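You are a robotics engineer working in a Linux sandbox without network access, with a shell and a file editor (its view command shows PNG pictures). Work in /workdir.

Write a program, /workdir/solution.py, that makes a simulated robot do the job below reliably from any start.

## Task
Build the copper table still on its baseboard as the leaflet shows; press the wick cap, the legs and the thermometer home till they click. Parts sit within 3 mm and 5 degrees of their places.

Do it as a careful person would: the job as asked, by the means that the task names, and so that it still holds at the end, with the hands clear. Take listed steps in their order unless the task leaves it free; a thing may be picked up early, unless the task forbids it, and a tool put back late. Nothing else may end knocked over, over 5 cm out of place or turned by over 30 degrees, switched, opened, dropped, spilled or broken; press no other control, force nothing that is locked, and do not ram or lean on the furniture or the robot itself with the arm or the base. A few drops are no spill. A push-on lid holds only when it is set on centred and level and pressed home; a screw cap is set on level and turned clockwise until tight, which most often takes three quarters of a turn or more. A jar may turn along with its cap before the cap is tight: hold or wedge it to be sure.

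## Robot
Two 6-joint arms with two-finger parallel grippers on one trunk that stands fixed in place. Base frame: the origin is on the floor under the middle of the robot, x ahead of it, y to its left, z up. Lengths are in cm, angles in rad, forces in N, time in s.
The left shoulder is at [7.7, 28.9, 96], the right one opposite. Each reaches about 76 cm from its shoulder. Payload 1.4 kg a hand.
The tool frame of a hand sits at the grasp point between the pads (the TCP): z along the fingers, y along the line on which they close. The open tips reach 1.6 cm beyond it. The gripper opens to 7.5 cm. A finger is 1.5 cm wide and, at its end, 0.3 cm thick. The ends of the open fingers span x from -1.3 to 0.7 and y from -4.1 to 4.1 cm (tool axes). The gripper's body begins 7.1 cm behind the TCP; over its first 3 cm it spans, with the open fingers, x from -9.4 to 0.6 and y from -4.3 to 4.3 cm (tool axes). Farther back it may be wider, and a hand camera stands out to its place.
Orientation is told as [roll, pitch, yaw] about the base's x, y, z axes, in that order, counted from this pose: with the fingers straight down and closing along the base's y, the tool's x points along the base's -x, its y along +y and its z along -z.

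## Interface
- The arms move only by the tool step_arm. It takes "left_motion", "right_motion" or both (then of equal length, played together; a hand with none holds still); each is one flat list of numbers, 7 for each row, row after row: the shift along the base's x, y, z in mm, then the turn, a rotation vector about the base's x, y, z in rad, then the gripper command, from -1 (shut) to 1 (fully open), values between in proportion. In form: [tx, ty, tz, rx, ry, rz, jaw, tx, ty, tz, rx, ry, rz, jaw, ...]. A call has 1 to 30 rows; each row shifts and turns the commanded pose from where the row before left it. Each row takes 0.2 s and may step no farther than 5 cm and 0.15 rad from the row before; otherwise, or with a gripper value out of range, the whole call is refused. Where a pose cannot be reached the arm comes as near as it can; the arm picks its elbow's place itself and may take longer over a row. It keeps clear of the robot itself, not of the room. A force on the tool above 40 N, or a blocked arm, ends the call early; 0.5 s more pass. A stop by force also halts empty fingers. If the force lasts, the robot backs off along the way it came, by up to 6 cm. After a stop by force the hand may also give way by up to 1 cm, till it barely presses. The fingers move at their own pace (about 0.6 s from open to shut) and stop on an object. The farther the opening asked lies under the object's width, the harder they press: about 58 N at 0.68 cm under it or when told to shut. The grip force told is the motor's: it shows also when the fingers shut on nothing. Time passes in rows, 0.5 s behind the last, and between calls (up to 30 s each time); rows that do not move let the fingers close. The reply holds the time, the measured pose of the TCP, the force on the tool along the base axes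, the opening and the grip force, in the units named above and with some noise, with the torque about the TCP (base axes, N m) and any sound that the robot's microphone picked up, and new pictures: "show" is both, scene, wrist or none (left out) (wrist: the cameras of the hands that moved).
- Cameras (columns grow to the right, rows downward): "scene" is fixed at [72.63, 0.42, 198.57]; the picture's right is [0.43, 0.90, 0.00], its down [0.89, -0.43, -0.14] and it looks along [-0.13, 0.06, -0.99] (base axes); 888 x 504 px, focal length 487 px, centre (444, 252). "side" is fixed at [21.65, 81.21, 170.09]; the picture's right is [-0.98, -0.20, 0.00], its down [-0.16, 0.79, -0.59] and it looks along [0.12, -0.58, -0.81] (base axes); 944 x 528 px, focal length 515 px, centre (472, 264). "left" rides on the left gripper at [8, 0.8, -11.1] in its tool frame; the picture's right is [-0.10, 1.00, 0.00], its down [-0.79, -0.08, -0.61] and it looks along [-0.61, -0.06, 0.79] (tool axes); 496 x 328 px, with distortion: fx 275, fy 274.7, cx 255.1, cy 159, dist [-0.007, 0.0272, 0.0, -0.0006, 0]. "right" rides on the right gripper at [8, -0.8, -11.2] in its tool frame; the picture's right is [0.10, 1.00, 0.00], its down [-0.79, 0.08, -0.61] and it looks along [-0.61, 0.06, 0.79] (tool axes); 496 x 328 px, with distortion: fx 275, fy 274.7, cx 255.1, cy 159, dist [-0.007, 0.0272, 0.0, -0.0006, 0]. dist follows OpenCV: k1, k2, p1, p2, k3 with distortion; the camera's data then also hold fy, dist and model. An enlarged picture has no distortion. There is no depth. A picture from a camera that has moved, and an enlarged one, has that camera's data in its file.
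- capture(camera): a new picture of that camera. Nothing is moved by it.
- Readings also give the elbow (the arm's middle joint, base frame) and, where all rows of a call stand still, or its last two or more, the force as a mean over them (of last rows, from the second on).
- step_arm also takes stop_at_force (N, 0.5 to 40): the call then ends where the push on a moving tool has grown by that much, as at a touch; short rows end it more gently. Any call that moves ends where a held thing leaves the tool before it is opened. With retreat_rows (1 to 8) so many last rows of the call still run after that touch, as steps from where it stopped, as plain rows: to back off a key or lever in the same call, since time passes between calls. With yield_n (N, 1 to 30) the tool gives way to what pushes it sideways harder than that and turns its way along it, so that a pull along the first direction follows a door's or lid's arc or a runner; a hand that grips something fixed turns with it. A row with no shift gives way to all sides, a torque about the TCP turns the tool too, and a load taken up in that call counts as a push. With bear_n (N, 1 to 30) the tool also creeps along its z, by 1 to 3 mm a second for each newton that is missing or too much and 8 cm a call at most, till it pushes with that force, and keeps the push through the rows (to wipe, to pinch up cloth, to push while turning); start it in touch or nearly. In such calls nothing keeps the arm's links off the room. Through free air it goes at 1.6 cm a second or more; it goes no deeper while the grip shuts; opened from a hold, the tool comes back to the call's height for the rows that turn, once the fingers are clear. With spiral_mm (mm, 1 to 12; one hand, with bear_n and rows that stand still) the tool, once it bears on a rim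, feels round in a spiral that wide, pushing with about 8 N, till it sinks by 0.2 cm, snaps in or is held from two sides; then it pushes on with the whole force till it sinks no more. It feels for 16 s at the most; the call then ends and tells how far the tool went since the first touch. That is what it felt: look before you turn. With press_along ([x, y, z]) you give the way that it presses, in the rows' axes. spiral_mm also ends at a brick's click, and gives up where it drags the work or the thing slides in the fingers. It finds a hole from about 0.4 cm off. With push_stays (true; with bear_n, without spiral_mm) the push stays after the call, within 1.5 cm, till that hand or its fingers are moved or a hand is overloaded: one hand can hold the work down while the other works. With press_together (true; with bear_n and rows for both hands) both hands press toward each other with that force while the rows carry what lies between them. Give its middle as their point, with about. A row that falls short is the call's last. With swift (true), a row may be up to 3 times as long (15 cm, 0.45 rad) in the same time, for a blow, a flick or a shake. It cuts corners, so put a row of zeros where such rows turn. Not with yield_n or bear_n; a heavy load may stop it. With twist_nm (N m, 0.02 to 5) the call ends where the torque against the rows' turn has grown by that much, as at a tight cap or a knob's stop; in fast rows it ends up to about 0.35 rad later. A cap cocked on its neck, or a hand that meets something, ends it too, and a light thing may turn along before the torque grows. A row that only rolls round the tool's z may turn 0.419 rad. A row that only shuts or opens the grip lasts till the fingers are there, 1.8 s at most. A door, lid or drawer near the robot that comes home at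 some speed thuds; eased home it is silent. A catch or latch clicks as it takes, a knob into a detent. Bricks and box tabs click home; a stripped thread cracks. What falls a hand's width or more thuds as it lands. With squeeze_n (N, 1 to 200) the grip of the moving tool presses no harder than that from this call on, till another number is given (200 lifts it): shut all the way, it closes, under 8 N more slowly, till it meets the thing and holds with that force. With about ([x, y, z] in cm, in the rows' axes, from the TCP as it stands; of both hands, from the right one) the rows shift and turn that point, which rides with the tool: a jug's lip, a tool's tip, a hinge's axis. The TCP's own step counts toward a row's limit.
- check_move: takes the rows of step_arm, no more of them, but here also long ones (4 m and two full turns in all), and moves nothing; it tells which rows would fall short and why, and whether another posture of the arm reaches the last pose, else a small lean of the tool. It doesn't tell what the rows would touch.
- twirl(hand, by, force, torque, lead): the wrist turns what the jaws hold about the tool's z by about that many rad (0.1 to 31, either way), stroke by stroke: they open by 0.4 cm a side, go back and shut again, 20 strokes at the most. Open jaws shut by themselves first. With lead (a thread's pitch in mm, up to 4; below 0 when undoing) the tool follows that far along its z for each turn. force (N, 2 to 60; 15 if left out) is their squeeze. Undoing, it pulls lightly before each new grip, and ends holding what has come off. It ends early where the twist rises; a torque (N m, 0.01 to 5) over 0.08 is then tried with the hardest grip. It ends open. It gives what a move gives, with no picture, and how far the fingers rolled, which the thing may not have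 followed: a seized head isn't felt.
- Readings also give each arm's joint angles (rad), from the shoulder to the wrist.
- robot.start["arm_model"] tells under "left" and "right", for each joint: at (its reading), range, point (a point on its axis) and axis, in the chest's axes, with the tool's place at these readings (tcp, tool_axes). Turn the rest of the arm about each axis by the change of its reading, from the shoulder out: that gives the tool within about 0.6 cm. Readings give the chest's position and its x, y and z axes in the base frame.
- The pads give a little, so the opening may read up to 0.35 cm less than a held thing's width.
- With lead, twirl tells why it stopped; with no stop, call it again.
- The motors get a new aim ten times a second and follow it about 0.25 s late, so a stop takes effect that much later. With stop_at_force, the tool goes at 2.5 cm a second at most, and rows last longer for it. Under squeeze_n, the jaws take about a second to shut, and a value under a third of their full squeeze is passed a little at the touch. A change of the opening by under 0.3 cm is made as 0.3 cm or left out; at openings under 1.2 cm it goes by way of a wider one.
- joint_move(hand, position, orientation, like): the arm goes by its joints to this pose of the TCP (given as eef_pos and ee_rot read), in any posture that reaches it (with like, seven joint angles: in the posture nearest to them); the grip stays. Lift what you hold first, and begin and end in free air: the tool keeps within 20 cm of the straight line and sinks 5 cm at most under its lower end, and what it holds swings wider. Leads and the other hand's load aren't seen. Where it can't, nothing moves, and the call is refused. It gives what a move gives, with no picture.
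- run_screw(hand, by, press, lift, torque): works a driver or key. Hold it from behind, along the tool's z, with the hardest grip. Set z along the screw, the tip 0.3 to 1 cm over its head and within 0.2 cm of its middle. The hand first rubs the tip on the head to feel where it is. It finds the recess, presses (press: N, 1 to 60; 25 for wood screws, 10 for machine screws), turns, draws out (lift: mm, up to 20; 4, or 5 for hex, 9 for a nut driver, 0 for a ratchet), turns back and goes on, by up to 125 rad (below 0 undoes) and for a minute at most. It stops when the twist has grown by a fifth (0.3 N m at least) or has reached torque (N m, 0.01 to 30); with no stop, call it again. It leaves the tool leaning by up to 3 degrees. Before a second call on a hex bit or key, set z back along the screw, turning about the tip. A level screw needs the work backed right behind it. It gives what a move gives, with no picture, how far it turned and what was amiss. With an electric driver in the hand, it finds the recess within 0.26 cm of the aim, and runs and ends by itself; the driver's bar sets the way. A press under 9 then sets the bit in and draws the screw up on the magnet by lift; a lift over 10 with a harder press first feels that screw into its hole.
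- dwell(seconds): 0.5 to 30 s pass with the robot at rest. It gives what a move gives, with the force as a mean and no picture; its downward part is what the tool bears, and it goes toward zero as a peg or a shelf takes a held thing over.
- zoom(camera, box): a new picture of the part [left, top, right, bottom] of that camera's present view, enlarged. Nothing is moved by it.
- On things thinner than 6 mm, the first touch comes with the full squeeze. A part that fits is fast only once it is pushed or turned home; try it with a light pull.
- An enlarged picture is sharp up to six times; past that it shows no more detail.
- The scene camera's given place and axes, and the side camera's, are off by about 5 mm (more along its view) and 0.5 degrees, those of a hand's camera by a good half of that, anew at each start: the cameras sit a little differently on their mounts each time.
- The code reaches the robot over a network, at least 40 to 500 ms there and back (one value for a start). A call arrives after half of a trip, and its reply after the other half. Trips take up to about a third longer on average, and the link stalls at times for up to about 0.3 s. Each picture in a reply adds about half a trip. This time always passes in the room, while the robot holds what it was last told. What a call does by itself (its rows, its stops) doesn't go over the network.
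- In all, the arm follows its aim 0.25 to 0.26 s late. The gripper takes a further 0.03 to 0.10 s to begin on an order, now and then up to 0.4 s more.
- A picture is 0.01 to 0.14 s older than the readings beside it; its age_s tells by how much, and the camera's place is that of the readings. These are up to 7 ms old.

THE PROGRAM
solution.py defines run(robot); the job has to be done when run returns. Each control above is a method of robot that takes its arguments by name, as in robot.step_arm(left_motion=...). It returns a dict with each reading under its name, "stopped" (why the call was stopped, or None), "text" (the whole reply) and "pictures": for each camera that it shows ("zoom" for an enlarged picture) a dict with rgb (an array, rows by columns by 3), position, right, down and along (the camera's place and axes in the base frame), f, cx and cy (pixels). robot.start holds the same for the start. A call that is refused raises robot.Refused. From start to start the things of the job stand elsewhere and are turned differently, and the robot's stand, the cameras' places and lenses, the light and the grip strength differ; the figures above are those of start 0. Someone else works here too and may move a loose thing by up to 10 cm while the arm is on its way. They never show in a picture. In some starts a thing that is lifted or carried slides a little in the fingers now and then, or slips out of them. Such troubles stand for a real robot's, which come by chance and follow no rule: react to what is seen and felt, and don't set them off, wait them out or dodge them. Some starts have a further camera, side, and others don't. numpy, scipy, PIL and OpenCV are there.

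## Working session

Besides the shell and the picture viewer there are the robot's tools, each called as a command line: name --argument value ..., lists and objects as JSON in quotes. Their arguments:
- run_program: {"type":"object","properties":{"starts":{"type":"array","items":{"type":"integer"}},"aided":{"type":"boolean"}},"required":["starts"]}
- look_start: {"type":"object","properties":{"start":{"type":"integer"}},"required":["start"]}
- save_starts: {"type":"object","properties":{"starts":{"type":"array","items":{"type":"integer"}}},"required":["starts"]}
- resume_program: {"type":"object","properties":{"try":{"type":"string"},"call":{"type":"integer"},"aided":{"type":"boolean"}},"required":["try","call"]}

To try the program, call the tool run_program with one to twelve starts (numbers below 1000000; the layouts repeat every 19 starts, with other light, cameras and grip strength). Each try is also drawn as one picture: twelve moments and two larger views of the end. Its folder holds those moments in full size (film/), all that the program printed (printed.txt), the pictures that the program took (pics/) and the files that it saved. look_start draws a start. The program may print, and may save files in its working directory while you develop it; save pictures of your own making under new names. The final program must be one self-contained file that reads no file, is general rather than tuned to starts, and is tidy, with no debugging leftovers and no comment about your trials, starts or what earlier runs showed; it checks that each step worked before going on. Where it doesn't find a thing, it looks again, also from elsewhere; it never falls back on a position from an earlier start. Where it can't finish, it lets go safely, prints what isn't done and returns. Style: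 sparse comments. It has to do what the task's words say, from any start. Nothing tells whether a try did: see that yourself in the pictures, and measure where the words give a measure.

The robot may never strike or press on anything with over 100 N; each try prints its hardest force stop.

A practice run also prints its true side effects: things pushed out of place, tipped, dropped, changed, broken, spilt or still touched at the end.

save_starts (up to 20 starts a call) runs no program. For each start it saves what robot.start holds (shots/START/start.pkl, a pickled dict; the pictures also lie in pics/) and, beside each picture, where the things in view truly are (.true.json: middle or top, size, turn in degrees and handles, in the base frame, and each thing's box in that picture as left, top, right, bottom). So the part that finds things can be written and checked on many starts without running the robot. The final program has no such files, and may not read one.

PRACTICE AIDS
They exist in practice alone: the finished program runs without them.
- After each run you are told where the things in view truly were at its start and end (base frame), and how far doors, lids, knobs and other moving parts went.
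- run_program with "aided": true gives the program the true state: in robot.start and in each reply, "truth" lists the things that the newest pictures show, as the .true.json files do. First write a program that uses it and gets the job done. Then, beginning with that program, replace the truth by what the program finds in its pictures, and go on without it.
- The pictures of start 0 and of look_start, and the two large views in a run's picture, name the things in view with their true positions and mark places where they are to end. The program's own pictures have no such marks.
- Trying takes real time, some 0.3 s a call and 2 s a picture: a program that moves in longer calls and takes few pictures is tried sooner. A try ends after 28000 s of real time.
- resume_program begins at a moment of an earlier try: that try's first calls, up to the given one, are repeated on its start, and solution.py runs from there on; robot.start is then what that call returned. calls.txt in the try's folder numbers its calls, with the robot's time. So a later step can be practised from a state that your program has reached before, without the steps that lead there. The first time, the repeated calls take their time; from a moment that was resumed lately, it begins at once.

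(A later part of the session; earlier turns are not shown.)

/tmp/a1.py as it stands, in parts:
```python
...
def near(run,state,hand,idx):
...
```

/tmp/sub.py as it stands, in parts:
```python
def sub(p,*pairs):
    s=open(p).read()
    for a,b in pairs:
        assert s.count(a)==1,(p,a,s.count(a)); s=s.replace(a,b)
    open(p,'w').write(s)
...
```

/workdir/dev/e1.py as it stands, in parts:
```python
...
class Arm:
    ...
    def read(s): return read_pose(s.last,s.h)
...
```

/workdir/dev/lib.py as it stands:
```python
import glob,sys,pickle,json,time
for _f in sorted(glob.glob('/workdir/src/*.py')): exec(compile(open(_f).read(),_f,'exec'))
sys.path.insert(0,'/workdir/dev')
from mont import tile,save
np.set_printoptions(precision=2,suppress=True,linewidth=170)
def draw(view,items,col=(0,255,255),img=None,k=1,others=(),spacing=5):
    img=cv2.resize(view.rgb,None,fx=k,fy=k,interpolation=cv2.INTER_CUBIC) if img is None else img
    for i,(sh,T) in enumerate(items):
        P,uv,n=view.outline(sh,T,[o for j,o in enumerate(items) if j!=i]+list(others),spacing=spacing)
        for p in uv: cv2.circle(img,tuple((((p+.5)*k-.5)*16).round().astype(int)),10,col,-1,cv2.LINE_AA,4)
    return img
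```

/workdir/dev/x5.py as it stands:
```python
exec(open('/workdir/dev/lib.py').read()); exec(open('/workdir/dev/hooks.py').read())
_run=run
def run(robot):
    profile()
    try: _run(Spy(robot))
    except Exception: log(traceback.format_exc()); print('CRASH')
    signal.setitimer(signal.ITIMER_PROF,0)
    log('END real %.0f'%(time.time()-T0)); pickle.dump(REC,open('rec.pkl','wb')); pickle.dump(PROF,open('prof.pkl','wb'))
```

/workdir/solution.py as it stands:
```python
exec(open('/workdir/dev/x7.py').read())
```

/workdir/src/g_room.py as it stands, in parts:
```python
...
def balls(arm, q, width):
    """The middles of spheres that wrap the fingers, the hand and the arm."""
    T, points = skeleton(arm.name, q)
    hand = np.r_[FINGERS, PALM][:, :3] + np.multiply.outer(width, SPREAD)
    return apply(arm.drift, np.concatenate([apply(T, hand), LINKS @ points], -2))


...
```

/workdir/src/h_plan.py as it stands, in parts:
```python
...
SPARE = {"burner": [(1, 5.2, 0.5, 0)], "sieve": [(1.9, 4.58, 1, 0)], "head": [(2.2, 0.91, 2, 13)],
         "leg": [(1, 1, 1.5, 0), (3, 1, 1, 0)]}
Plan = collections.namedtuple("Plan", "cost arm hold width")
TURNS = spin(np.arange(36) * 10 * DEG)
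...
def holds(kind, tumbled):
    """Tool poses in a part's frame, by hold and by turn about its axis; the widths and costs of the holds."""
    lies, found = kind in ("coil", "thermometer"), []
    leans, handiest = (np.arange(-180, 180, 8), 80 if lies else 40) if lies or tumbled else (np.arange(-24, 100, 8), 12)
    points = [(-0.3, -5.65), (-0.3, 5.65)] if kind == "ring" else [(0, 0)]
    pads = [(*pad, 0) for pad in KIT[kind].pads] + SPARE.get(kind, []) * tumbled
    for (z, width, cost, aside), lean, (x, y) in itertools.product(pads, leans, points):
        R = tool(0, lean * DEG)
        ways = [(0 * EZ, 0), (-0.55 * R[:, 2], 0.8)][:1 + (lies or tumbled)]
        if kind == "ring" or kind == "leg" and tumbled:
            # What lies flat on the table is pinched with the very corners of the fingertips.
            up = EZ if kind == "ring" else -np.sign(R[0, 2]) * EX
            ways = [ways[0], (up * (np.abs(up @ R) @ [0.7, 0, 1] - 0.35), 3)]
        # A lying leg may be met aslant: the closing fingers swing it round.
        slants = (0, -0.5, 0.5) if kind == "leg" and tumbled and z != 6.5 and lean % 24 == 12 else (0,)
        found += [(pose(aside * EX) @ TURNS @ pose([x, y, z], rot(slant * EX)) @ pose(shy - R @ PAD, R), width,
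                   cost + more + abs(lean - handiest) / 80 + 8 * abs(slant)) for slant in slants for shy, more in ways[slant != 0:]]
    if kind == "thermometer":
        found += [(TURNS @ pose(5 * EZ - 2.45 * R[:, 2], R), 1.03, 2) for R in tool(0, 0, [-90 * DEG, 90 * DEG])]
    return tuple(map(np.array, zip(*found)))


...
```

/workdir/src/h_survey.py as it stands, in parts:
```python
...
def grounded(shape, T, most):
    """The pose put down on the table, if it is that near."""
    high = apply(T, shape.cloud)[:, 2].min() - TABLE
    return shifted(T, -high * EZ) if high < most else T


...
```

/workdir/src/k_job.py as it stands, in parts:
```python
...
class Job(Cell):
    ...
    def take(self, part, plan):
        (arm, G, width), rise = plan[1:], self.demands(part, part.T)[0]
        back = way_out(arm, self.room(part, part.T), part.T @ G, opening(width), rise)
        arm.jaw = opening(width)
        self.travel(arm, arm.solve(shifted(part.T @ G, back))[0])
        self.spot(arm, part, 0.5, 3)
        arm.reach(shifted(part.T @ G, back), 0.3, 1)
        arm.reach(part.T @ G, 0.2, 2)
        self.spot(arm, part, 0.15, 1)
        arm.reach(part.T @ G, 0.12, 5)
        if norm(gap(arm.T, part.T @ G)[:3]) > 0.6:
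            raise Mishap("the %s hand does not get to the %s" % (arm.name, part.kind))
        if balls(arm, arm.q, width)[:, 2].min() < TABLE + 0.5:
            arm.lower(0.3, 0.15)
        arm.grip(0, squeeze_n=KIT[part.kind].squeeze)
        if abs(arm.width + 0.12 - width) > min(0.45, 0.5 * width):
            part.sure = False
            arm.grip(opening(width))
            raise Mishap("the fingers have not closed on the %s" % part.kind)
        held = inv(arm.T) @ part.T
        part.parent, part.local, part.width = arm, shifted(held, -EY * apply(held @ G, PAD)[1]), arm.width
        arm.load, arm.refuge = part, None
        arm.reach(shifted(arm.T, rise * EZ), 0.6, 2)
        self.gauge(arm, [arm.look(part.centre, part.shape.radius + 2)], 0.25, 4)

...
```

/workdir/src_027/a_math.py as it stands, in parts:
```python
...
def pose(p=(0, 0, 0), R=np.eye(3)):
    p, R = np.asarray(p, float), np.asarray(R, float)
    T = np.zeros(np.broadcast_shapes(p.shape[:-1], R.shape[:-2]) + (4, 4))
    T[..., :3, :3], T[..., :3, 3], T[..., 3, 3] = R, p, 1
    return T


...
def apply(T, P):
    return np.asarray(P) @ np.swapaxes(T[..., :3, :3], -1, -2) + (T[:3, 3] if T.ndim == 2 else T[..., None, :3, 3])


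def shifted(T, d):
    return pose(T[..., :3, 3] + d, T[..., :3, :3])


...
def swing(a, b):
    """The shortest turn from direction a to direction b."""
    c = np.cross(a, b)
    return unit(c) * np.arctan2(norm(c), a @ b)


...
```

```bash
cd /workdir; python3 - <<'E'
exec(open('dev/sub.py').read())
sub('src/h_plan.py',(''',
         "leg": [(1, 1, 1.5, 0), (3, 1, 1, 0)]}''',''', "leg": [(2, 1, 1, 0)]}'''),
('''kind == "leg" and tumbled and z != 6.5 and lean % 24 == 12''','''kind == "leg" and tumbled and lean % 24 == 12'''))
sub('src/k_job.py',
('''        if balls(arm, arm.q, width)[:, 2].min() < TABLE + 0.5:
''','''        ground = apply(part.T, part.shape.cloud)[:, 2].min() if part.kind == "leg" else TABLE
        if balls(arm, arm.q, width)[:, 2].min() < ground + 0.5:
'''),
('''        part.parent, part.local, part.width = arm, shifted(held, -EY * apply(held @ G, PAD)[1]), arm.width
''','''        held = shifted(held, -EY * apply(held @ G, PAD)[1])
        if part.kind == "leg":
            pinch = apply(held, apply(G, PAD) * EZ) * [1, 0, 1]
            held = pose(pinch, rot(swing(held[:3, 2], held[:3, 2] * [1, 0, 1]))) @ shifted(held, -pinch)
        part.parent, part.local, part.width = arm, held, arm.width
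'''))
sub('src/h_survey.py',('''    """The pose put down on the table, if it is that near."""
    high = apply(T, shape.cloud)[:, 2].min() - TABLE
''','''    """The pose put down on the table or the baseboard, if it is that near."""
    high = apply(T, shape.cloud)[:, 2].min() - TABLE
    high -= BOARD_TOP * (high > 1.45)
'''))
E
grep -n "MISHAP" runs/027_start58/log.txt | head -5; awk '/STEP cap 0/{f=1} f{print} /SEATED/{if(f)exit}' runs/027_start58/log.txt | grep -v "trim" | cut -c1-170 | head -50
```

```text
46:[59 126s] MISHAP the left arm was stopped: TEST DROP
123:[140 249s] MISHAP the cap cannot be set in as it is held
521:[457 770s] MISHAP the left arm was stopped: TEST DROP
826:[727 1241s] MISHAP the right arm was stopped: TEST DROP
848:[771 1403s] MISHAP the cooler is not where it was
[128 228s] STEP cap 0 real 637 cpu 138 mem 304
[128 228s]   choose cap 1.72 left lean 0 z 1.4
[130 237s]     seek#51 spot cap score 0.75 n 230 strain 1.5 [ 3.3 -0.3 -1.   0.3  0.2  0. ]
[133 241s]     seek#52 spot cap score 0.75 n 289 strain 0.2 [ 0.1 -0.4  0.   0.1  0.2  0. ]
[137 246s]    lower True 0.3 F [-1.5, 0.0, 1.0]
[140 249s]     seek#53 gauge cap score 0.70 n 182 strain 3.1 [ 0.7 -1.7 -0.3  0.6 -0.2  0.3]
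[140 249s]   took cap w 2.57 local [ 1.6 -1.8 -4.4 -0.5  0.3 -0.3]
[140 249s]   !! carry the cap cannot be set in as it is held
[140 249s]   !! seat the cap cannot be set in as it is held
[140 249s] MISHAP the cap cannot be set in as it is held
[141 251s]   recovered [(2.57, 'cap'), (7.5, None)]
[146 256s]   glance leaf 0.90 base 0.74 bloc 0.86 ring 0.70 boil 0.68 head 0.65 cool 0.63 siev 0.73 burn 0.58 cap 0.81 coil 0.66 ther 0.54 leg 0.48 leg 0.48 leg 0.51 glas
[148 256s] STEP cap 1 real 672 cpu 142 mem 304
[150 266s]     seek#54 gauge cap score 0.67 n 183 strain 0.0 [ 0.2 -0.1 -0.  -0.1 -0.1  0. ]
[150 266s]   carried cap w 2.57 lean 1
[161 277s]    lower True 3.6 F [-2.0, 1.7, 1.2]
[165 281s]     seek#55 spot cap score 0.73 n 246 strain 2.5 [-0.7  2.2 -1.5  0.4  0.2 -0. ]
[165 281s]   set down
[166 286s]   choose cap 2.12 left lean 0 z 1.4
[168 290s]     seek#56 spot cap score 0.74 n 233 strain 0.2 [-0.2 -0.  -0.4  0.2  0.1 -0. ]
[170 292s]     seek#57 spot cap score 0.71 n 296 strain 0.6 [ 0.9 -0.6 -0.3 -0.  -0.  -0. ]
[173 295s]    lower True 0.3 F [1.6, -0.6, 0.8]
[176 298s]     seek#58 gauge cap score 0.69 n 178 strain 3.8 [-0.4 -1.9 -0.4  0.  -0.2 -0.1]
[176 298s]   took cap w 2.57 local [-1.  -1.9 -1.7  0.5 -0.3 -0.3]
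[179 304s]     seek#59 gauge cap score 0.62 n 184 strain 0.9 [-0.8 -0.7  0.5  0.  -0.4  0.1]
[179 304s]   carried cap w 2.57 lean 1
[180 311s]   post right
[181 311s]     seek#60 register burner score 0.67 n 588 strain 4.9 [ 3.   1.7  0.7 -0.4  0.2 -0. ]
[182 311s]     seek#61 register burner score 0.60 n 706 strain 1.1 [ 0.1 -0.1 -1.   0.1 -0.   0.3]
[182 311s]     seek#62 measure cap score 0.55 n 101 strain 0.3 [-0.1 -0.1  0.3 -0.   0.   0. ]
[182 311s]     seek#63 gauge cap score 0.59 n 233 strain 0.0 [-0.1  0.   0.   0.1  0.1  0. ]
[182 311s]    measure [-3.8 -2.3 20.8  0.8  0.   0.2]
[185 318s]     seek#64 register burner score 0.68 n 694 strain 0.8 [-0.1 -0.3  0.2 -0.2  0.1  0. ]
[186 318s]     seek#65 register burner score 0.57 n 786 strain 0.0 [ 0.1 -0.  -0.1  0.   0.  -0. ]
[186 318s]     seek#66 measure cap score 0.51 n 138 strain 1.7 [-0.3 -0.1  0.6 -0.   0.  -0. ]
[186 318s]     seek#67 gauge cap score 0.56 n 332 strain 0.1 [-0.2  0.2  0.  -0.1  0.1  0. ]
[186 318s]    measure [-0.   1.1 15.3 -0.  -1.   0.3]
[188 326s]     seek#68 register burner score 0.68 n 652 strain 0.4 [-1.  -0.1 -0.1 -0.1  0.1 -0.1]
[189 326s]     seek#69 register burner score 0.59 n 601 strain 0.4 [ 0.4  0.5  0.1 -0.  -0.1  0.1]
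[189 326s]     seek#70 measure cap score 0.55 n 134 strain 0.3 [-0.1 -0.1  0.3 -0.   0.  -0. ]
[189 326s]     seek#71 gauge cap score 0.59 n 329 strain 0.1 [-0.2 -0.1  0.  -0.1  0.1  0. ]
[189 326s]    measure [ 3.5 -0.5 21.9 -0.4 -1.1 -0.1]
[191 331s]     seek#72 register burner score 0.69 n 728 strain 0.2 [ 0.3  0.3  0.7 -0.  -0.   0.1]
[192 331s]     seek#73 register burner score 0.57 n 809 strain 0.4 [-0.1 -0.7  0.   0.   0.1 -0.1]
[192 331s]     seek#74 measure cap score 0.53 n 136 strain 0.2 [-0.1 -0.1  0.3 -0.   0.   0. ]
[192 331s]     seek#75 gauge cap score 0.57 n 334 strain 0.1 [ 0.2  0.2 -0.1 -0.1  0.1  0. ]
[192 331s]    measure [ 0.2 -0.4 12.1 -0.5  0.1 -0.2]
[196 337s]    lower False 1.21 F [5.2, 0.5, 6.3]
[197 337s]     seek#76 register burner score 0.68 n 735 strain 0.4 [ 0.2 -0.1 -0.9  0.   0.1  0. ]
[198 337s]     seek#77 register burner score 0.58 n 825 strain 0.0 [ 0.1 -0.  -0.1  0.  -0.  -0. ]
```

```bash
cd /workdir; (python3 dev/fake.py 19 20 > /tmp/o0 2>&1 & python3 dev/fake.py 21 22 > /tmp/o1 2>&1; wait); cat /tmp/o0 /tmp/o1; echo "exec(open('/workdir/dev/x5.py').read())" > solution.py; cp -r src src_028
```

```text
19 EARLY thermometer bur 0.6/l32 cap 1.2/l0 leg 1.3/l55 leg 1.6/r55 leg 0.7/r31 rin 0.3/l8 boi 0.1/l8 sie 0.1/l15 gla 0.3/r31 coo 0.6/r31 coi inf(via 5.8) hea 0.8/l40 the 0.8/r76 14s
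20 bur 0.3/l15 cap 1.6/l0 leg 2.0/l64 leg 2.3/r64 leg 1.2/r48 rin 0.8/l23 boi 0.2/l23 sie 0.2/l23 gla 0.6/r31 coo 0.7/r39 coi 0.8/l92 hea 1.0/l55 the inf(via 4.5) 6s
21 bur 0.3/l15 cap 1.4/l0 leg 0.7/r31 leg 0.7/r31 leg 0.3/r8 rin 0.5/l8 boi 0.2/l23 sie 0.2/l23 gla 0.5/r15 coo 0.2/r8 coi 0.3/r84 hea 0.7/r39 the 2.2/r51 6s
22 EARLY thermometer bur 0.3/l15 cap 3.4/l39 leg 1.8/r55 leg 1.3/r48 leg 0.7/r31 rin 0.4/l8 boi 0.2/l23 sie 0.3/l23 gla 0.3/r23 coo 1.0/r40 coi 0.6/r92 hea 0.9/l55 the 0.8/l84 17s
```

run_program --starts '[64,65,66,67,68,69,70,71]'

```text
start 64: the program ran to its end; ended at 1981 s after 1321 calls; force stops 0; side effects: still sieve on the floor; still boiler is still touched; picture: runs/028_start64/film.png
truly, at the start (base frame, cm): still baseboard middle [41.4, 1.8, 78.4], turned 83.0 degrees; spirit burner middle [37.9, 26.9, 75.8], turned -15.0 degrees; stand ring middle [54.7, 32.8, 75.9], turned -59.0 degrees; copper boiler middle [33.1, 45.3, 78.4], turned 101.0 degrees; herb sieve middle [27.0, 20.9, 76.8], turned 62.0 degrees; onion head middle [35.4, -28.3, 78.9], turned -121.0 degrees; receiving glass middle [62.5, -8.7, 76.3], turned -31.0 degrees; copper cooler middle [39.2, -45.5, 77.9], turned -80.0 degrees; copper coil middle [44.4, -48.0, 76.6], turned 115.0 degrees; wick cap middle [28.3, 5.2, 75.3], turned -39.0 degrees; stand leg middle [56.1, -22.2, 79.6], turned -93.0 degrees; stand leg middle [55.9, -25.7, 79.6], turned -93.0 degrees; stand leg middle [55.7, -29.2, 79.6], turned -93.0 degrees; dial thermometer middle [69.4, -34.8, 75.8], turned -106.0 degrees; drilled parts block middle [55.6, -31.4, 75.1], turned -93.0 degrees; ring rest middle [54.7, 32.8, 74.9], turned -79.0 degrees
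truly, at the end (base frame, cm): still baseboard middle [41.4, 1.8, 78.4], turned 83.0 degrees; spirit burner middle [40.4, -6.6, 77.6], turned -59.0 degrees; stand ring middle [41.3, -6.7, 83.2], turned -143.0 degrees; copper boiler middle [21.4, 2.2, 78.1], turned -11.0 degrees; herb sieve middle [-24.9, -174.7, 2.5], turned -115.0 degrees; onion head middle [35.4, -28.3, 78.9], turned -121.0 degrees; receiving glass middle [62.5, -8.7, 76.3], turned -31.0 degrees; copper cooler middle [39.2, -45.5, 77.9], turned -80.0 degrees; copper coil middle [44.4, -48.0, 76.6], turned 115.0 degrees; wick cap middle [40.4, -6.6, 79.9], turned -65.0 degrees; stand leg middle [43.8, -2.0, 80.8], turned -70.0 degrees; stand leg middle [42.5, -12.0, 80.8], turned -90.0 degrees; stand leg middle [36.7, -5.8, 76.3], turned 147.0 degrees; dial thermometer middle [69.4, -34.8, 75.8], turned -106.0 degrees
Trying again, as the leg is not seen in the fingers.
Trying again, as the leg is not seen in the fingers.
Trying again, as the leg is not where it was.
Trying again, as the leg is not seen in the fingers.
Trying again, as the sieve does not go in.
Trying again, as the sieve does not go in.
Trying again, as the boiler has shifted under the parts on it.
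Trying again, as the boiler has shifted under the parts on it.
Trying again, as the boiler has shifted under the parts on it.
Trying again, as the boiler has shifted under the parts on it.
Trying again, as the boiler has shifted under the parts on it.
Trying again, as the boiler has shifted under the parts on it.
Trying again, as the boiler has shifted under the parts on it.
Trying again, as the boiler has shifted under the parts on it.
Not in place: boiler, sieve, glass, cooler, coil, head, thermometer.

start 65: the program ran to its end; ended at 1789 s after 999 calls; force stops 0; side effects: none; picture: runs/028_start65/film.png
truly, at the start (base frame, cm): still baseboard middle [44.4, 3.4, 78.4], turned 176.0 degrees; spirit burner middle [30.3, 32.2, 75.8], turned -146.0 degrees; stand ring middle [48.4, 37.1, 75.9], turned -103.0 degrees; copper boiler middle [29.3, 48.5, 78.4], turned 80.0 degrees; herb sieve middle [49.6, 57.8, 76.8], turned -170.0 degrees; onion head middle [30.4, -15.5, 78.9], turned -89.0 degrees; receiving glass middle [23.1, 3.7, 76.3], turned 151.0 degrees; copper cooler middle [35.2, -30.5, 77.9], turned -27.0 degrees; copper coil middle [78.7, -25.0, 76.6], turned 152.0 degrees; wick cap middle [43.3, 17.0, 75.3], turned -2.0 degrees; stand leg middle [52.4, -10.7, 79.6], turned -75.0 degrees; stand leg middle [53.4, -14.0, 79.6], turned -75.0 degrees; stand leg middle [54.3, -17.4, 79.6], turned -75.0 degrees; dial thermometer middle [55.1, -35.5, 75.8], turned 0.0 degrees; ring rest middle [48.4, 37.1, 74.9], turned -123.0 degrees; drilled parts block middle [54.9, -19.6, 75.1], turned -75.0 degrees
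truly, at the end (base frame, cm): still baseboard middle [44.4, 3.4, 78.4], turned 176.0 degrees; spirit burner middle [52.9, 2.8, 77.6], turned 100.0 degrees; stand ring middle [52.8, 2.8, 85.0], turned 176.0 degrees; copper boiler middle [52.9, 2.7, 87.1], turned -25.0 degrees; herb sieve middle [53.0, 2.6, 90.9], turned 127.0 degrees; onion head middle [48.0, 3.1, 95.3], turned 175.0 degrees; receiving glass middle [32.7, 4.3, 78.1], turned 106.0 degrees; copper cooler middle [37.9, 3.8, 85.9], turned 175.0 degrees; copper coil middle [39.9, 3.7, 87.1], turned 70.0 degrees; wick cap middle [52.9, 2.8, 79.9], turned -16.0 degrees; stand leg middle [58.0, 5.3, 80.8], turned -74.0 degrees; stand leg middle [52.4, -3.0, 80.8], turned 81.0 degrees; stand leg middle [48.0, 6.1, 80.8], turned -52.0 degrees; dial thermometer middle [53.0, 2.7, 98.8], turned -164.0 degrees
Trying again, as the leg cannot be set in as it is held.
Trying again, as the leg is not where it was.
Trying again, as the left arm was stopped: stopped in row 5 (left hand): the held thing left the tool; the commanded pose is now the measured one.
Trying again, as the cooler has turned in the fingers.
Trying again, as a pose is out of the left arm's reach.
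The still is built.

start 66: the program ran to its end; ended at 1596 s after 899 calls; force stops 0; side effects: none; picture: runs/028_start66/film.png
truly, at the start (base frame, cm): still baseboard middle [46.7, 1.6, 78.4], turned -88.0 degrees; spirit burner middle [55.6, 44.2, 75.8], turned 169.0 degrees; stand ring middle [56.9, 29.1, 75.9], turned -95.0 degrees; copper boiler middle [34.4, 28.9, 78.4], turned 147.0 degrees; herb sieve middle [34.4, 48.1, 76.8], turned -5.0 degrees; onion head middle [42.7, -26.9, 78.9], turned -101.0 degrees; receiving glass middle [60.8, -9.8, 76.3], turned 30.0 degrees; copper cooler middle [29.1, -33.2, 77.9], turned -177.0 degrees; copper coil middle [54.2, -58.7, 76.6], turned 88.0 degrees; wick cap middle [29.8, 18.3, 75.3], turned 174.0 degrees; stand leg middle [53.7, -21.3, 79.6], turned -76.0 degrees; stand leg middle [54.5, -24.7, 79.6], turned -76.0 degrees; stand leg middle [55.4, -28.1, 79.6], turned -76.0 degrees; dial thermometer middle [29.8, -12.2, 75.8], turned 55.0 degrees; ring rest middle [56.9, 29.1, 74.9], turned -115.0 degrees; drilled parts block middle [55.9, -30.3, 75.1], turned -76.0 degrees
truly, at the end (base frame, cm): still baseboard middle [46.7, 1.6, 78.4], turned -88.0 degrees; spirit burner middle [46.5, 10.1, 77.6], turned 119.0 degrees; stand ring middle [46.5, 10.1, 85.0], turned -88.0 degrees; copper boiler middle [46.4, 10.2, 87.1], turned 118.0 degrees; onion head middle [46.4, 5.3, 95.3], turned -89.0 degrees; receiving glass middle [47.0, -10.3, 78.1], turned 62.0 degrees; copper cooler middle [46.9, -4.8, 85.9], turned -88.0 degrees; copper coil middle [46.8, -2.9, 87.2], turned 137.0 degrees; wick cap middle [46.5, 10.1, 79.9], turned 156.0 degrees; stand leg middle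 [52.2, 10.3, 80.8], turned -38.0 degrees; stand leg middle [43.7, 5.0, 80.8], turned -147.0 degrees; stand leg middle [43.4, 15.0, 80.8], turned -56.0 degrees; dial thermometer middle [46.4, 10.2, 98.8], turned 101.0 degrees
Trying again, as the leg cannot be set in as it is held.
Trying again, as the leg is not where it was.
The still is built.

start 67: the program ran to its end; ended at 1978 s after 912 calls; force stops 0; side effects: none; picture: runs/028_start67/film.png
truly, at the start (base frame, cm): still baseboard middle [42.0, 9.9, 78.4], turned -89.0 degrees; spirit burner middle [24.9, 19.7, 75.8], turned -83.0 degrees; stand ring middle [54.3, 42.0, 75.9], turned -102.0 degrees; copper boiler middle [37.9, 56.6, 78.4], turned -165.0 degrees; herb sieve middle [37.6, 37.1, 76.8], turned 92.0 degrees; onion head middle [30.3, -15.8, 78.9], turned -3.0 degrees; receiving glass middle [55.3, -3.1, 76.3], turned 8.0 degrees; copper cooler middle [26.1, 4.1, 77.9], turned -51.0 degrees; copper coil middle [44.3, -25.0, 76.7], turned -75.0 degrees; wick cap middle [27.6, 26.3, 75.3], turned 157.0 degrees; stand leg middle [50.5, -12.5, 79.6], turned -88.0 degrees; stand leg middle [50.6, -16.0, 79.6], turned -88.0 degrees; stand leg middle [50.7, -19.5, 79.6], turned -88.0 degrees; dial thermometer middle [59.6, -20.3, 75.8], turned -96.0 degrees; drilled parts block middle [50.8, -21.7, 75.1], turned -88.0 degrees; ring rest middle [54.3, 42.0, 74.9], turned -122.0 degrees
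truly, at the end (base frame, cm): still baseboard middle [42.0, 10.0, 78.4], turned -89.0 degrees; spirit burner middle [41.8, 18.4, 77.6], turned 178.0 degrees; stand ring middle [41.8, 18.4, 85.0], turned 151.0 degrees; copper boiler middle [41.8, 18.3, 87.1], turned 126.0 degrees; herb sieve middle [41.8, 18.3, 90.9], turned 61.0 degrees; onion head middle [41.9, 13.3, 95.3], turned -89.0 degrees; receiving glass middle [42.4, -1.8, 78.1], turned 16.0 degrees; copper cooler middle [42.1, 3.6, 85.9], turned -89.0 degrees; copper coil middle [42.0, 5.4, 87.2], turned -27.0 degrees; wick cap middle [41.8, 18.4, 79.9], turned -152.0 degrees; stand leg middle [47.7, 18.6, 80.8], turned -67.0 degrees; stand leg middle [39.1, 13.4, 80.8], turned -47.0 degrees; stand leg middle [38.9, 23.4, 80.8], turned -47.0 degrees; dial thermometer middle [41.8, 18.3, 98.8], turned -146.0 degrees
Trying again, as the cooler cannot be set in as it is held.
Trying again, as the cooler cannot be set in as it is held.
Trying again, as the cooler cannot be set in as it is held.
Trying again, as the left arm was stopped: stopped in row 23 (left hand): the held thing left the tool; the commanded pose is now the measured one.
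Trying again, as the cooler cannot be set in as it is held.
The still is built.

start 68: the program ran to its end; ended at 1411 s after 899 calls; force stops 1, the hardest at 42 N; side effects: none; picture: runs/028_start68/film.png
truly, at the start (base frame, cm): still baseboard middle [50.1, 0.9, 78.4], turned -95.0 degrees; spirit burner middle [36.4, 10.1, 75.8], turned -4.0 degrees; stand ring middle [50.7, 27.8, 75.9], turned -76.0 degrees; copper boiler middle [34.0, 30.2, 78.4], turned 144.0 degrees; herb sieve middle [58.5, 43.8, 76.8], turned -73.0 degrees; onion head middle [43.8, -26.1, 78.9], turned -85.0 degrees; receiving glass middle [34.2, -8.7, 76.3], turned 128.0 degrees; copper cooler middle [32.8, -27.0, 77.9], turned -180.0 degrees; copper coil middle [41.6, -34.6, 76.6], turned -143.0 degrees; wick cap middle [36.7, 0.6, 75.3], turned 129.0 degrees; stand leg middle [54.1, -22.9, 79.6], turned -89.0 degrees; stand leg middle [54.1, -26.4, 79.6], turned -89.0 degrees; stand leg middle [54.2, -29.9, 79.6], turned -89.0 degrees; dial thermometer middle [74.8, -34.7, 75.8], turned -147.0 degrees; ring rest middle [50.7, 27.8, 74.9], turned -96.0 degrees; drilled parts block middle [54.2, -32.1, 75.1], turned -89.0 degrees
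truly, at the end (base frame, cm): still baseboard middle [50.1, 0.9, 78.4], turned -95.0 degrees; spirit burner middle [50.7, 9.4, 77.6], turned -10.0 degrees; stand ring middle [50.8, 9.3, 85.0], turned -95.0 degrees; copper boiler middle [50.8, 9.2, 87.1], turned 90.0 degrees; herb sieve middle [50.8, 9.1, 90.9], turned -118.0 degrees; onion head middle [50.4, 4.3, 95.3], turned -95.0 degrees; receiving glass middle [49.2, -10.8, 78.1], turned 44.0 degrees; copper cooler middle [49.5, -5.5, 85.9], turned -96.0 degrees; copper coil middle [49.7, -3.6, 87.2], turned 91.0 degrees; wick cap middle [50.7, 9.4, 79.9], turned -86.0 degrees; stand leg middle [56.6, 8.9, 80.8], turned -24.0 degrees; stand leg middle [48.3, 14.6, 80.8], turned -55.0 degrees; stand leg middle [47.5, 4.6, 80.8], turned -54.0 degrees; dial thermometer middle [50.8, 9.2, 98.8], turned -156.0 degrees; safety goggles middle [-32.0, 68.0, 99.7], turned 105.0 degrees
Trying again, as the right arm was stopped: stopped in row 1 (right hand): the force on the tool passed its limit at 42 N (the readings are from after the stop); the commanded pose is now the measured one.
The still is built.

start 69: the program ran to its end; ended at 2241 s after 1245 calls; force stops 0; side effects: none; picture: runs/028_start69/film.png
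truly, at the start (base frame, cm): still baseboard middle [48.8, -3.3, 78.4], turned -147.0 degrees; spirit burner middle [43.8, 17.5, 75.8], turned -88.0 degrees; stand ring middle [54.1, 33.5, 75.9], turned -79.0 degrees; copper boiler middle [32.4, 29.6, 78.4], turned -93.0 degrees; herb sieve middle [38.3, 41.8, 76.8], turned -7.0 degrees; onion head middle [39.8, -36.8, 78.9], turned 95.0 degrees; receiving glass middle [25.9, -11.2, 76.3], turned -137.0 degrees; copper cooler middle [26.3, -32.8, 77.9], turned -30.0 degrees; copper coil middle [72.6, -51.5, 76.6], turned 104.0 degrees; wick cap middle [27.3, 8.9, 75.3], turned -7.0 degrees; stand leg middle [54.5, -22.5, 79.6], turned -90.0 degrees; stand leg middle [54.5, -26.0, 79.6], turned -90.0 degrees; stand leg middle [54.5, -29.5, 79.6], turned -90.0 degrees; dial thermometer middle [62.3, -32.3, 75.8], turned -65.0 degrees; ring rest middle [54.1, 33.5, 74.9], turned -99.0 degrees; drilled parts block middle [54.5, -31.7, 75.1], turned -90.0 degrees
truly, at the end (base frame, cm): still baseboard middle [48.7, -3.4, 78.4], turned -147.0 degrees; spirit burner middle [56.0, 1.2, 77.6], turned -95.0 degrees; stand ring middle [55.8, 1.2, 85.0], turned -147.0 degrees; copper boiler middle [55.7, 1.3, 87.1], turned -129.0 degrees; herb sieve middle [55.8, 1.2, 90.9], turned -56.0 degrees; onion head middle [84.5, -19.9, 76.4], turned 40.0 degrees; receiving glass middle [38.8, -9.8, 78.1], turned 176.0 degrees; copper cooler middle [43.3, -6.8, 85.9], turned -147.0 degrees; copper coil middle [44.9, -5.8, 87.1], turned 56.0 degrees; wick cap middle [56.0, 1.2, 79.9], turned 55.0 degrees; stand leg middle [59.0, -3.6, 80.8], turned -47.0 degrees; stand leg middle [58.5, 6.4, 80.8], turned -65.0 degrees;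 stand leg middle [50.1, 1.0, 80.8], turned -56.0 degrees; dial thermometer middle [78.4, -20.6, 76.4], turned -141.0 degrees
Trying again, as the thermometer does not go in.
Trying again, as neither hand can bring the head to its place.
Trying again, as neither hand can bring the head to its place.
Trying again, as neither hand can bring the head to its place.
Trying again, as neither hand can bring the head to its place.
Trying again, as neither hand can bring the head to its place.
Trying again, as neither hand can bring the head to its place.
Trying again, as neither hand can bring the head to its place.
Trying again, as neither hand can bring the head to its place.
Not in place: head.

start 70: the program ran to its end; ended at 1696 s after 1008 calls; force stops 0; side effects: none; picture: runs/028_start70/film.png
truly, at the start (base frame, cm): still baseboard middle [50.0, 11.6, 78.4], turned 83.0 degrees; spirit burner middle [65.3, 12.0, 75.8], turned -98.0 degrees; stand ring middle [63.4, 38.6, 75.9], turned -93.0 degrees; copper boiler middle [45.3, 42.2, 78.4], turned -116.0 degrees; herb sieve middle [47.0, 57.1, 76.8], turned -47.0 degrees; onion head middle [47.7, -16.8, 78.9], turned -88.0 degrees; receiving glass middle [50.8, -34.9, 76.3], turned -125.0 degrees; copper cooler middle [38.5, -24.2, 77.9], turned 97.0 degrees; copper coil middle [65.0, -20.0, 76.6], turned -14.0 degrees; wick cap middle [37.9, -11.5, 75.3], turned 124.0 degrees; stand leg middle [59.1, -9.9, 79.6], turned -90.0 degrees; stand leg middle [59.1, -13.4, 79.6], turned -90.0 degrees; stand leg middle [59.2, -16.9, 79.6], turned -90.0 degrees; dial thermometer middle [64.7, 1.3, 75.8], turned -50.0 degrees; drilled parts block middle [59.2, -19.1, 75.1], turned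 -90.0 degrees; ring rest middle [63.4, 38.6, 74.9], turned -113.0 degrees
truly, at the end (base frame, cm): still baseboard middle [50.0, 11.6, 78.4], turned 83.0 degrees; spirit burner middle [49.0, 3.3, 77.6], turned -85.0 degrees; stand ring middle [49.1, 3.2, 85.0], turned -157.0 degrees; copper boiler middle [49.2, 3.2, 87.1], turned -164.0 degrees; herb sieve middle [49.2, 3.2, 90.9], turned -114.0 degrees; onion head middle [49.7, 8.1, 95.3], turned 84.0 degrees; receiving glass middle [51.4, 23.3, 78.1], turned 18.0 degrees; copper cooler middle [50.8, 17.9, 85.9], turned 82.0 degrees; copper coil middle [50.5, 16.0, 87.1], turned -7.0 degrees; stand leg middle [52.5, 7.8, 80.8], turned -29.0 degrees; stand leg middle [51.3, -2.2, 80.8], turned -67.0 degrees; stand leg middle [43.3, 3.9, 80.8], turned -62.0 degrees; dial thermometer middle [49.2, 3.2, 98.8], turned -31.0 degrees
Trying again, as the head is not where it was.
The still is built.

start 71: the program ran to its end; ended at 970 s after 391 calls; force stops 0; side effects: none; picture: runs/028_start71/film.png
truly, at the start (base frame, cm): still baseboard middle [38.8, -3.7, 78.4], turned -83.0 degrees; spirit burner middle [22.9, -7.7, 75.8], turned -112.0 degrees; stand ring middle [56.6, 22.2, 75.9], turned -95.0 degrees; copper boiler middle [34.9, 25.1, 78.4], turned 82.0 degrees; herb sieve middle [28.7, 41.2, 76.8], turned 120.0 degrees; onion head middle [39.6, -33.4, 78.9], turned -86.0 degrees; receiving glass middle [31.3, -27.2, 76.3], turned 98.0 degrees; copper cooler middle [26.2, -40.0, 77.9], turned -144.0 degrees; copper coil middle [47.4, -46.8, 76.7], turned -74.0 degrees; wick cap middle [54.1, -15.1, 75.3], turned 117.0 degrees; stand leg middle [52.6, -25.8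, 79.6], turned -89.0 degrees; stand leg middle [52.7, -29.3, 79.6], turned -89.0 degrees; stand leg middle [52.8, -32.8, 79.6], turned -89.0 degrees; dial thermometer middle [23.4, -20.4, 75.8], turned -123.0 degrees; drilled parts block middle [52.8, -35.1, 75.1], turned -89.0 degrees; ring rest middle [56.6, 22.2, 74.9], turned -115.0 degrees
truly, at the end (base frame, cm): still baseboard middle [38.8, -3.7, 78.4], turned -83.0 degrees; spirit burner middle [22.9, -7.7, 75.8], turned -112.0 degrees; stand ring middle [56.6, 22.2, 75.9], turned -95.0 degrees; copper boiler middle [34.9, 25.1, 78.4], turned 82.0 degrees; herb sieve middle [28.7, 41.2, 76.8], turned 120.0 degrees; onion head middle [39.6, -33.4, 78.9], turned -86.0 degrees; receiving glass middle [31.3, -27.2, 76.3], turned 98.0 degrees; copper cooler middle [26.2, -40.0, 77.9], turned -144.0 degrees; copper coil middle [47.4, -46.8, 76.7], turned -74.0 degrees; wick cap middle [54.1, -15.1, 75.3], turned 117.0 degrees; stand leg middle [52.6, -25.8, 79.6], turned -89.0 degrees; stand leg middle [52.7, -29.3, 79.6], turned -89.0 degrees; stand leg middle [52.8, -32.8, 79.6], turned -89.0 degrees; dial thermometer middle [23.4, -20.4, 75.8], turned -123.0 degrees
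Trying again, as the left hand's camera does not find the baseboard.
Trying again, as the left hand's camera does not find the baseboard.
Trying again, as the left hand's camera does not find the baseboard.
Trying again, as the left hand's camera does not find the baseboard.
Trying again, as the left hand's camera does not find the baseboard.
Trying again, as the left hand's camera does not find the baseboard.
Trying again, as the left hand's camera does not find the baseboard.
Trying again, as the left hand's camera does not find the baseboard.
Not in place: burner, cap, leg, leg, leg, ring, boiler, sieve, glass, cooler, coil, head, thermometer.
```

```bash
cd /workdir; cut -c1-170 runs/028_start71/log.txt | head -60
```

```text
[2 8s]   glance
[12 8s]   find leaflet scene Survey sure 0.52 [29.99  9.18 87.21  1.  ]
[12 8s]   find baseboard scene Survey UNSURE 0 False
[12 8s]   find block scene Survey sure 0.64 [ 50.95 -36.3   75.35   1.  ]
[12 8s]   find ring scene Survey sure 0.77 [55.74 21.78 76.19  1.  ]
[12 8s]   find boiler scene Survey UNSURE 0 False
[12 8s]   find head scene Survey sure 0.7 [ 37.63 -34.59  78.69   1.  ]
[12 8s]   find cooler scene Survey UNSURE 0.71 [ 23.68 -40.98  77.94   1.  ]
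[12 8s]   find sieve scene Survey sure 0.54 [27.98 41.38 77.02  1.  ]
[12 8s]   find burner scene Survey UNSURE 0.25 [ 44.35 -50.77  75.78   1.  ]
[12 8s]   find cap scene Survey sure 0.78 [ 52.6  -16.24  75.31   1.  ]
[12 8s]   find coil scene Survey sure 0.37 [ 44.83 -49.54  76.53  -0.12]
[12 8s]   find thermometer scene Survey sure 0.41 [79.02 -0.24 75.08  0.36]
[12 8s]   find glass scene Survey sure 0.36 [ 29.17 -28.51  76.3    1.  ]
[12 8s]   find rest scene Survey sure 0.45 [55.76 21.75 74.96  1.  ]
[22 8s]   find baseboard side Survey UNSURE 0 False
[22 8s]   find boiler side Survey UNSURE 0 False
[22 8s]   find cooler side Survey UNSURE 0.71 [ 23.68 -40.98  77.94   1.  ]
[22 8s]   find burner side Survey UNSURE 0.25 [ 44.35 -50.77  75.78   1.  ]
[24 75s]   find baseboard right Survey UNSURE 0 False
[24 75s]   find boiler right Survey UNSURE 0 False
[24 75s]   find cooler right Survey UNSURE 0.71 [ 23.68 -40.98  77.94   1.  ]
[24 75s]   find burner right Survey UNSURE 0.25 [ 44.35 -50.77  75.78   1.  ]
[27 92s]   find baseboard right Survey UNSURE 0 False
[27 92s]   find boiler right Survey UNSURE 0 False
[27 92s]   find cooler right Survey UNSURE 0.71 [ 23.68 -40.98  77.94   1.  ]
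[27 92s]   find burner right Survey UNSURE 0.25 [ 44.35 -50.77  75.78   1.  ]
[30 104s]   find baseboard left Survey UNSURE 0 False
[30 104s]   find boiler left Survey UNSURE 0 False
[30 104s]   find cooler left Survey UNSURE 0.71 [ 23.68 -40.98  77.94   1.  ]
[30 104s]   find burner left Survey UNSURE 0.25 [ 44.35 -50.77  75.78   1.  ]
[33 115s]   find baseboard left Survey UNSURE 0 False
[33 115s]   find boiler left Survey UNSURE 0 False
[33 115s]   find cooler left Survey UNSURE 0.71 [ 23.68 -40.98  77.94   1.  ]
[33 115s]   find burner left Survey UNSURE 0.25 [ 44.35 -50.77  75.78   1.  ]
[36 126s]   find baseboard right Survey UNSURE 0.22 [53.34  1.17 78.53  1.  ]
[36 126s]   find boiler right Survey UNSURE 0 False
[36 126s]   find cooler right Survey UNSURE 0.71 [ 23.68 -40.98  77.94   1.  ]
[36 126s]   find burner right Survey UNSURE 0.25 [ 44.35 -50.77  75.78   1.  ]
[39 142s]   find baseboard right Survey UNSURE 0.22 [53.34  1.17 78.53  1.  ]
[39 142s]   find boiler right Survey UNSURE 0 False
[39 142s]   find cooler right Survey UNSURE 0.71 [ 23.68 -40.98  77.94   1.  ]
[39 142s]   find burner right Survey UNSURE 0.26 [ 40.24 -27.    75.79   1.  ]
[42 166s]   find baseboard left Survey UNSURE 0.22 [53.34  1.17 78.53  1.  ]
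[42 166s]   find boiler left Survey UNSURE 0 False
[42 166s]   find cooler left Survey UNSURE 0.71 [ 23.68 -40.98  77.94   1.  ]
[42 166s]   find burner left Survey UNSURE 0.26 [ 40.24 -27.    75.79   1.  ]
[45 178s]   find baseboard left Survey sure 0.53 [40.   -5.2  78.64  1.  ]
[45 178s]   find boiler left Survey UNSURE 0 False
[45 178s]   find cooler left Survey UNSURE 0.71 [ 23.68 -40.98  77.94   1.  ]
[45 178s]   find burner left Survey UNSURE 0.26 [ 40.24 -27.    75.79   1.  ]
[48 198s]   find boiler right Survey UNSURE 0 False
[48 198s]   find cooler right Survey UNSURE 0.71 [ 23.68 -40.98  77.94   1.  ]
[48 198s]   find burner right Survey UNSURE 0.26 [ 40.24 -27.    75.79   1.  ]
[51 209s]   find boiler right Survey UNSURE 0 False
[51 209s]   find cooler right Survey UNSURE 0.71 [ 23.68 -40.98  77.94   1.  ]
[51 209s]   find burner right Survey UNSURE 0.26 [ 40.24 -27.    75.79   1.  ]
[52 216s] STEP burner 0 real 908 cpu 311 mem 405
[54 221s]     seek#1 calibrate baseboard score 0.00 n 0 strain 0.0 [0. 0. 0. 0. 0. 0.]
[56 223s]     seek#2 calibrate baseboard score 0.00 n 0 strain 0.0 [0. 0. 0. 0. 0. 0.]
```

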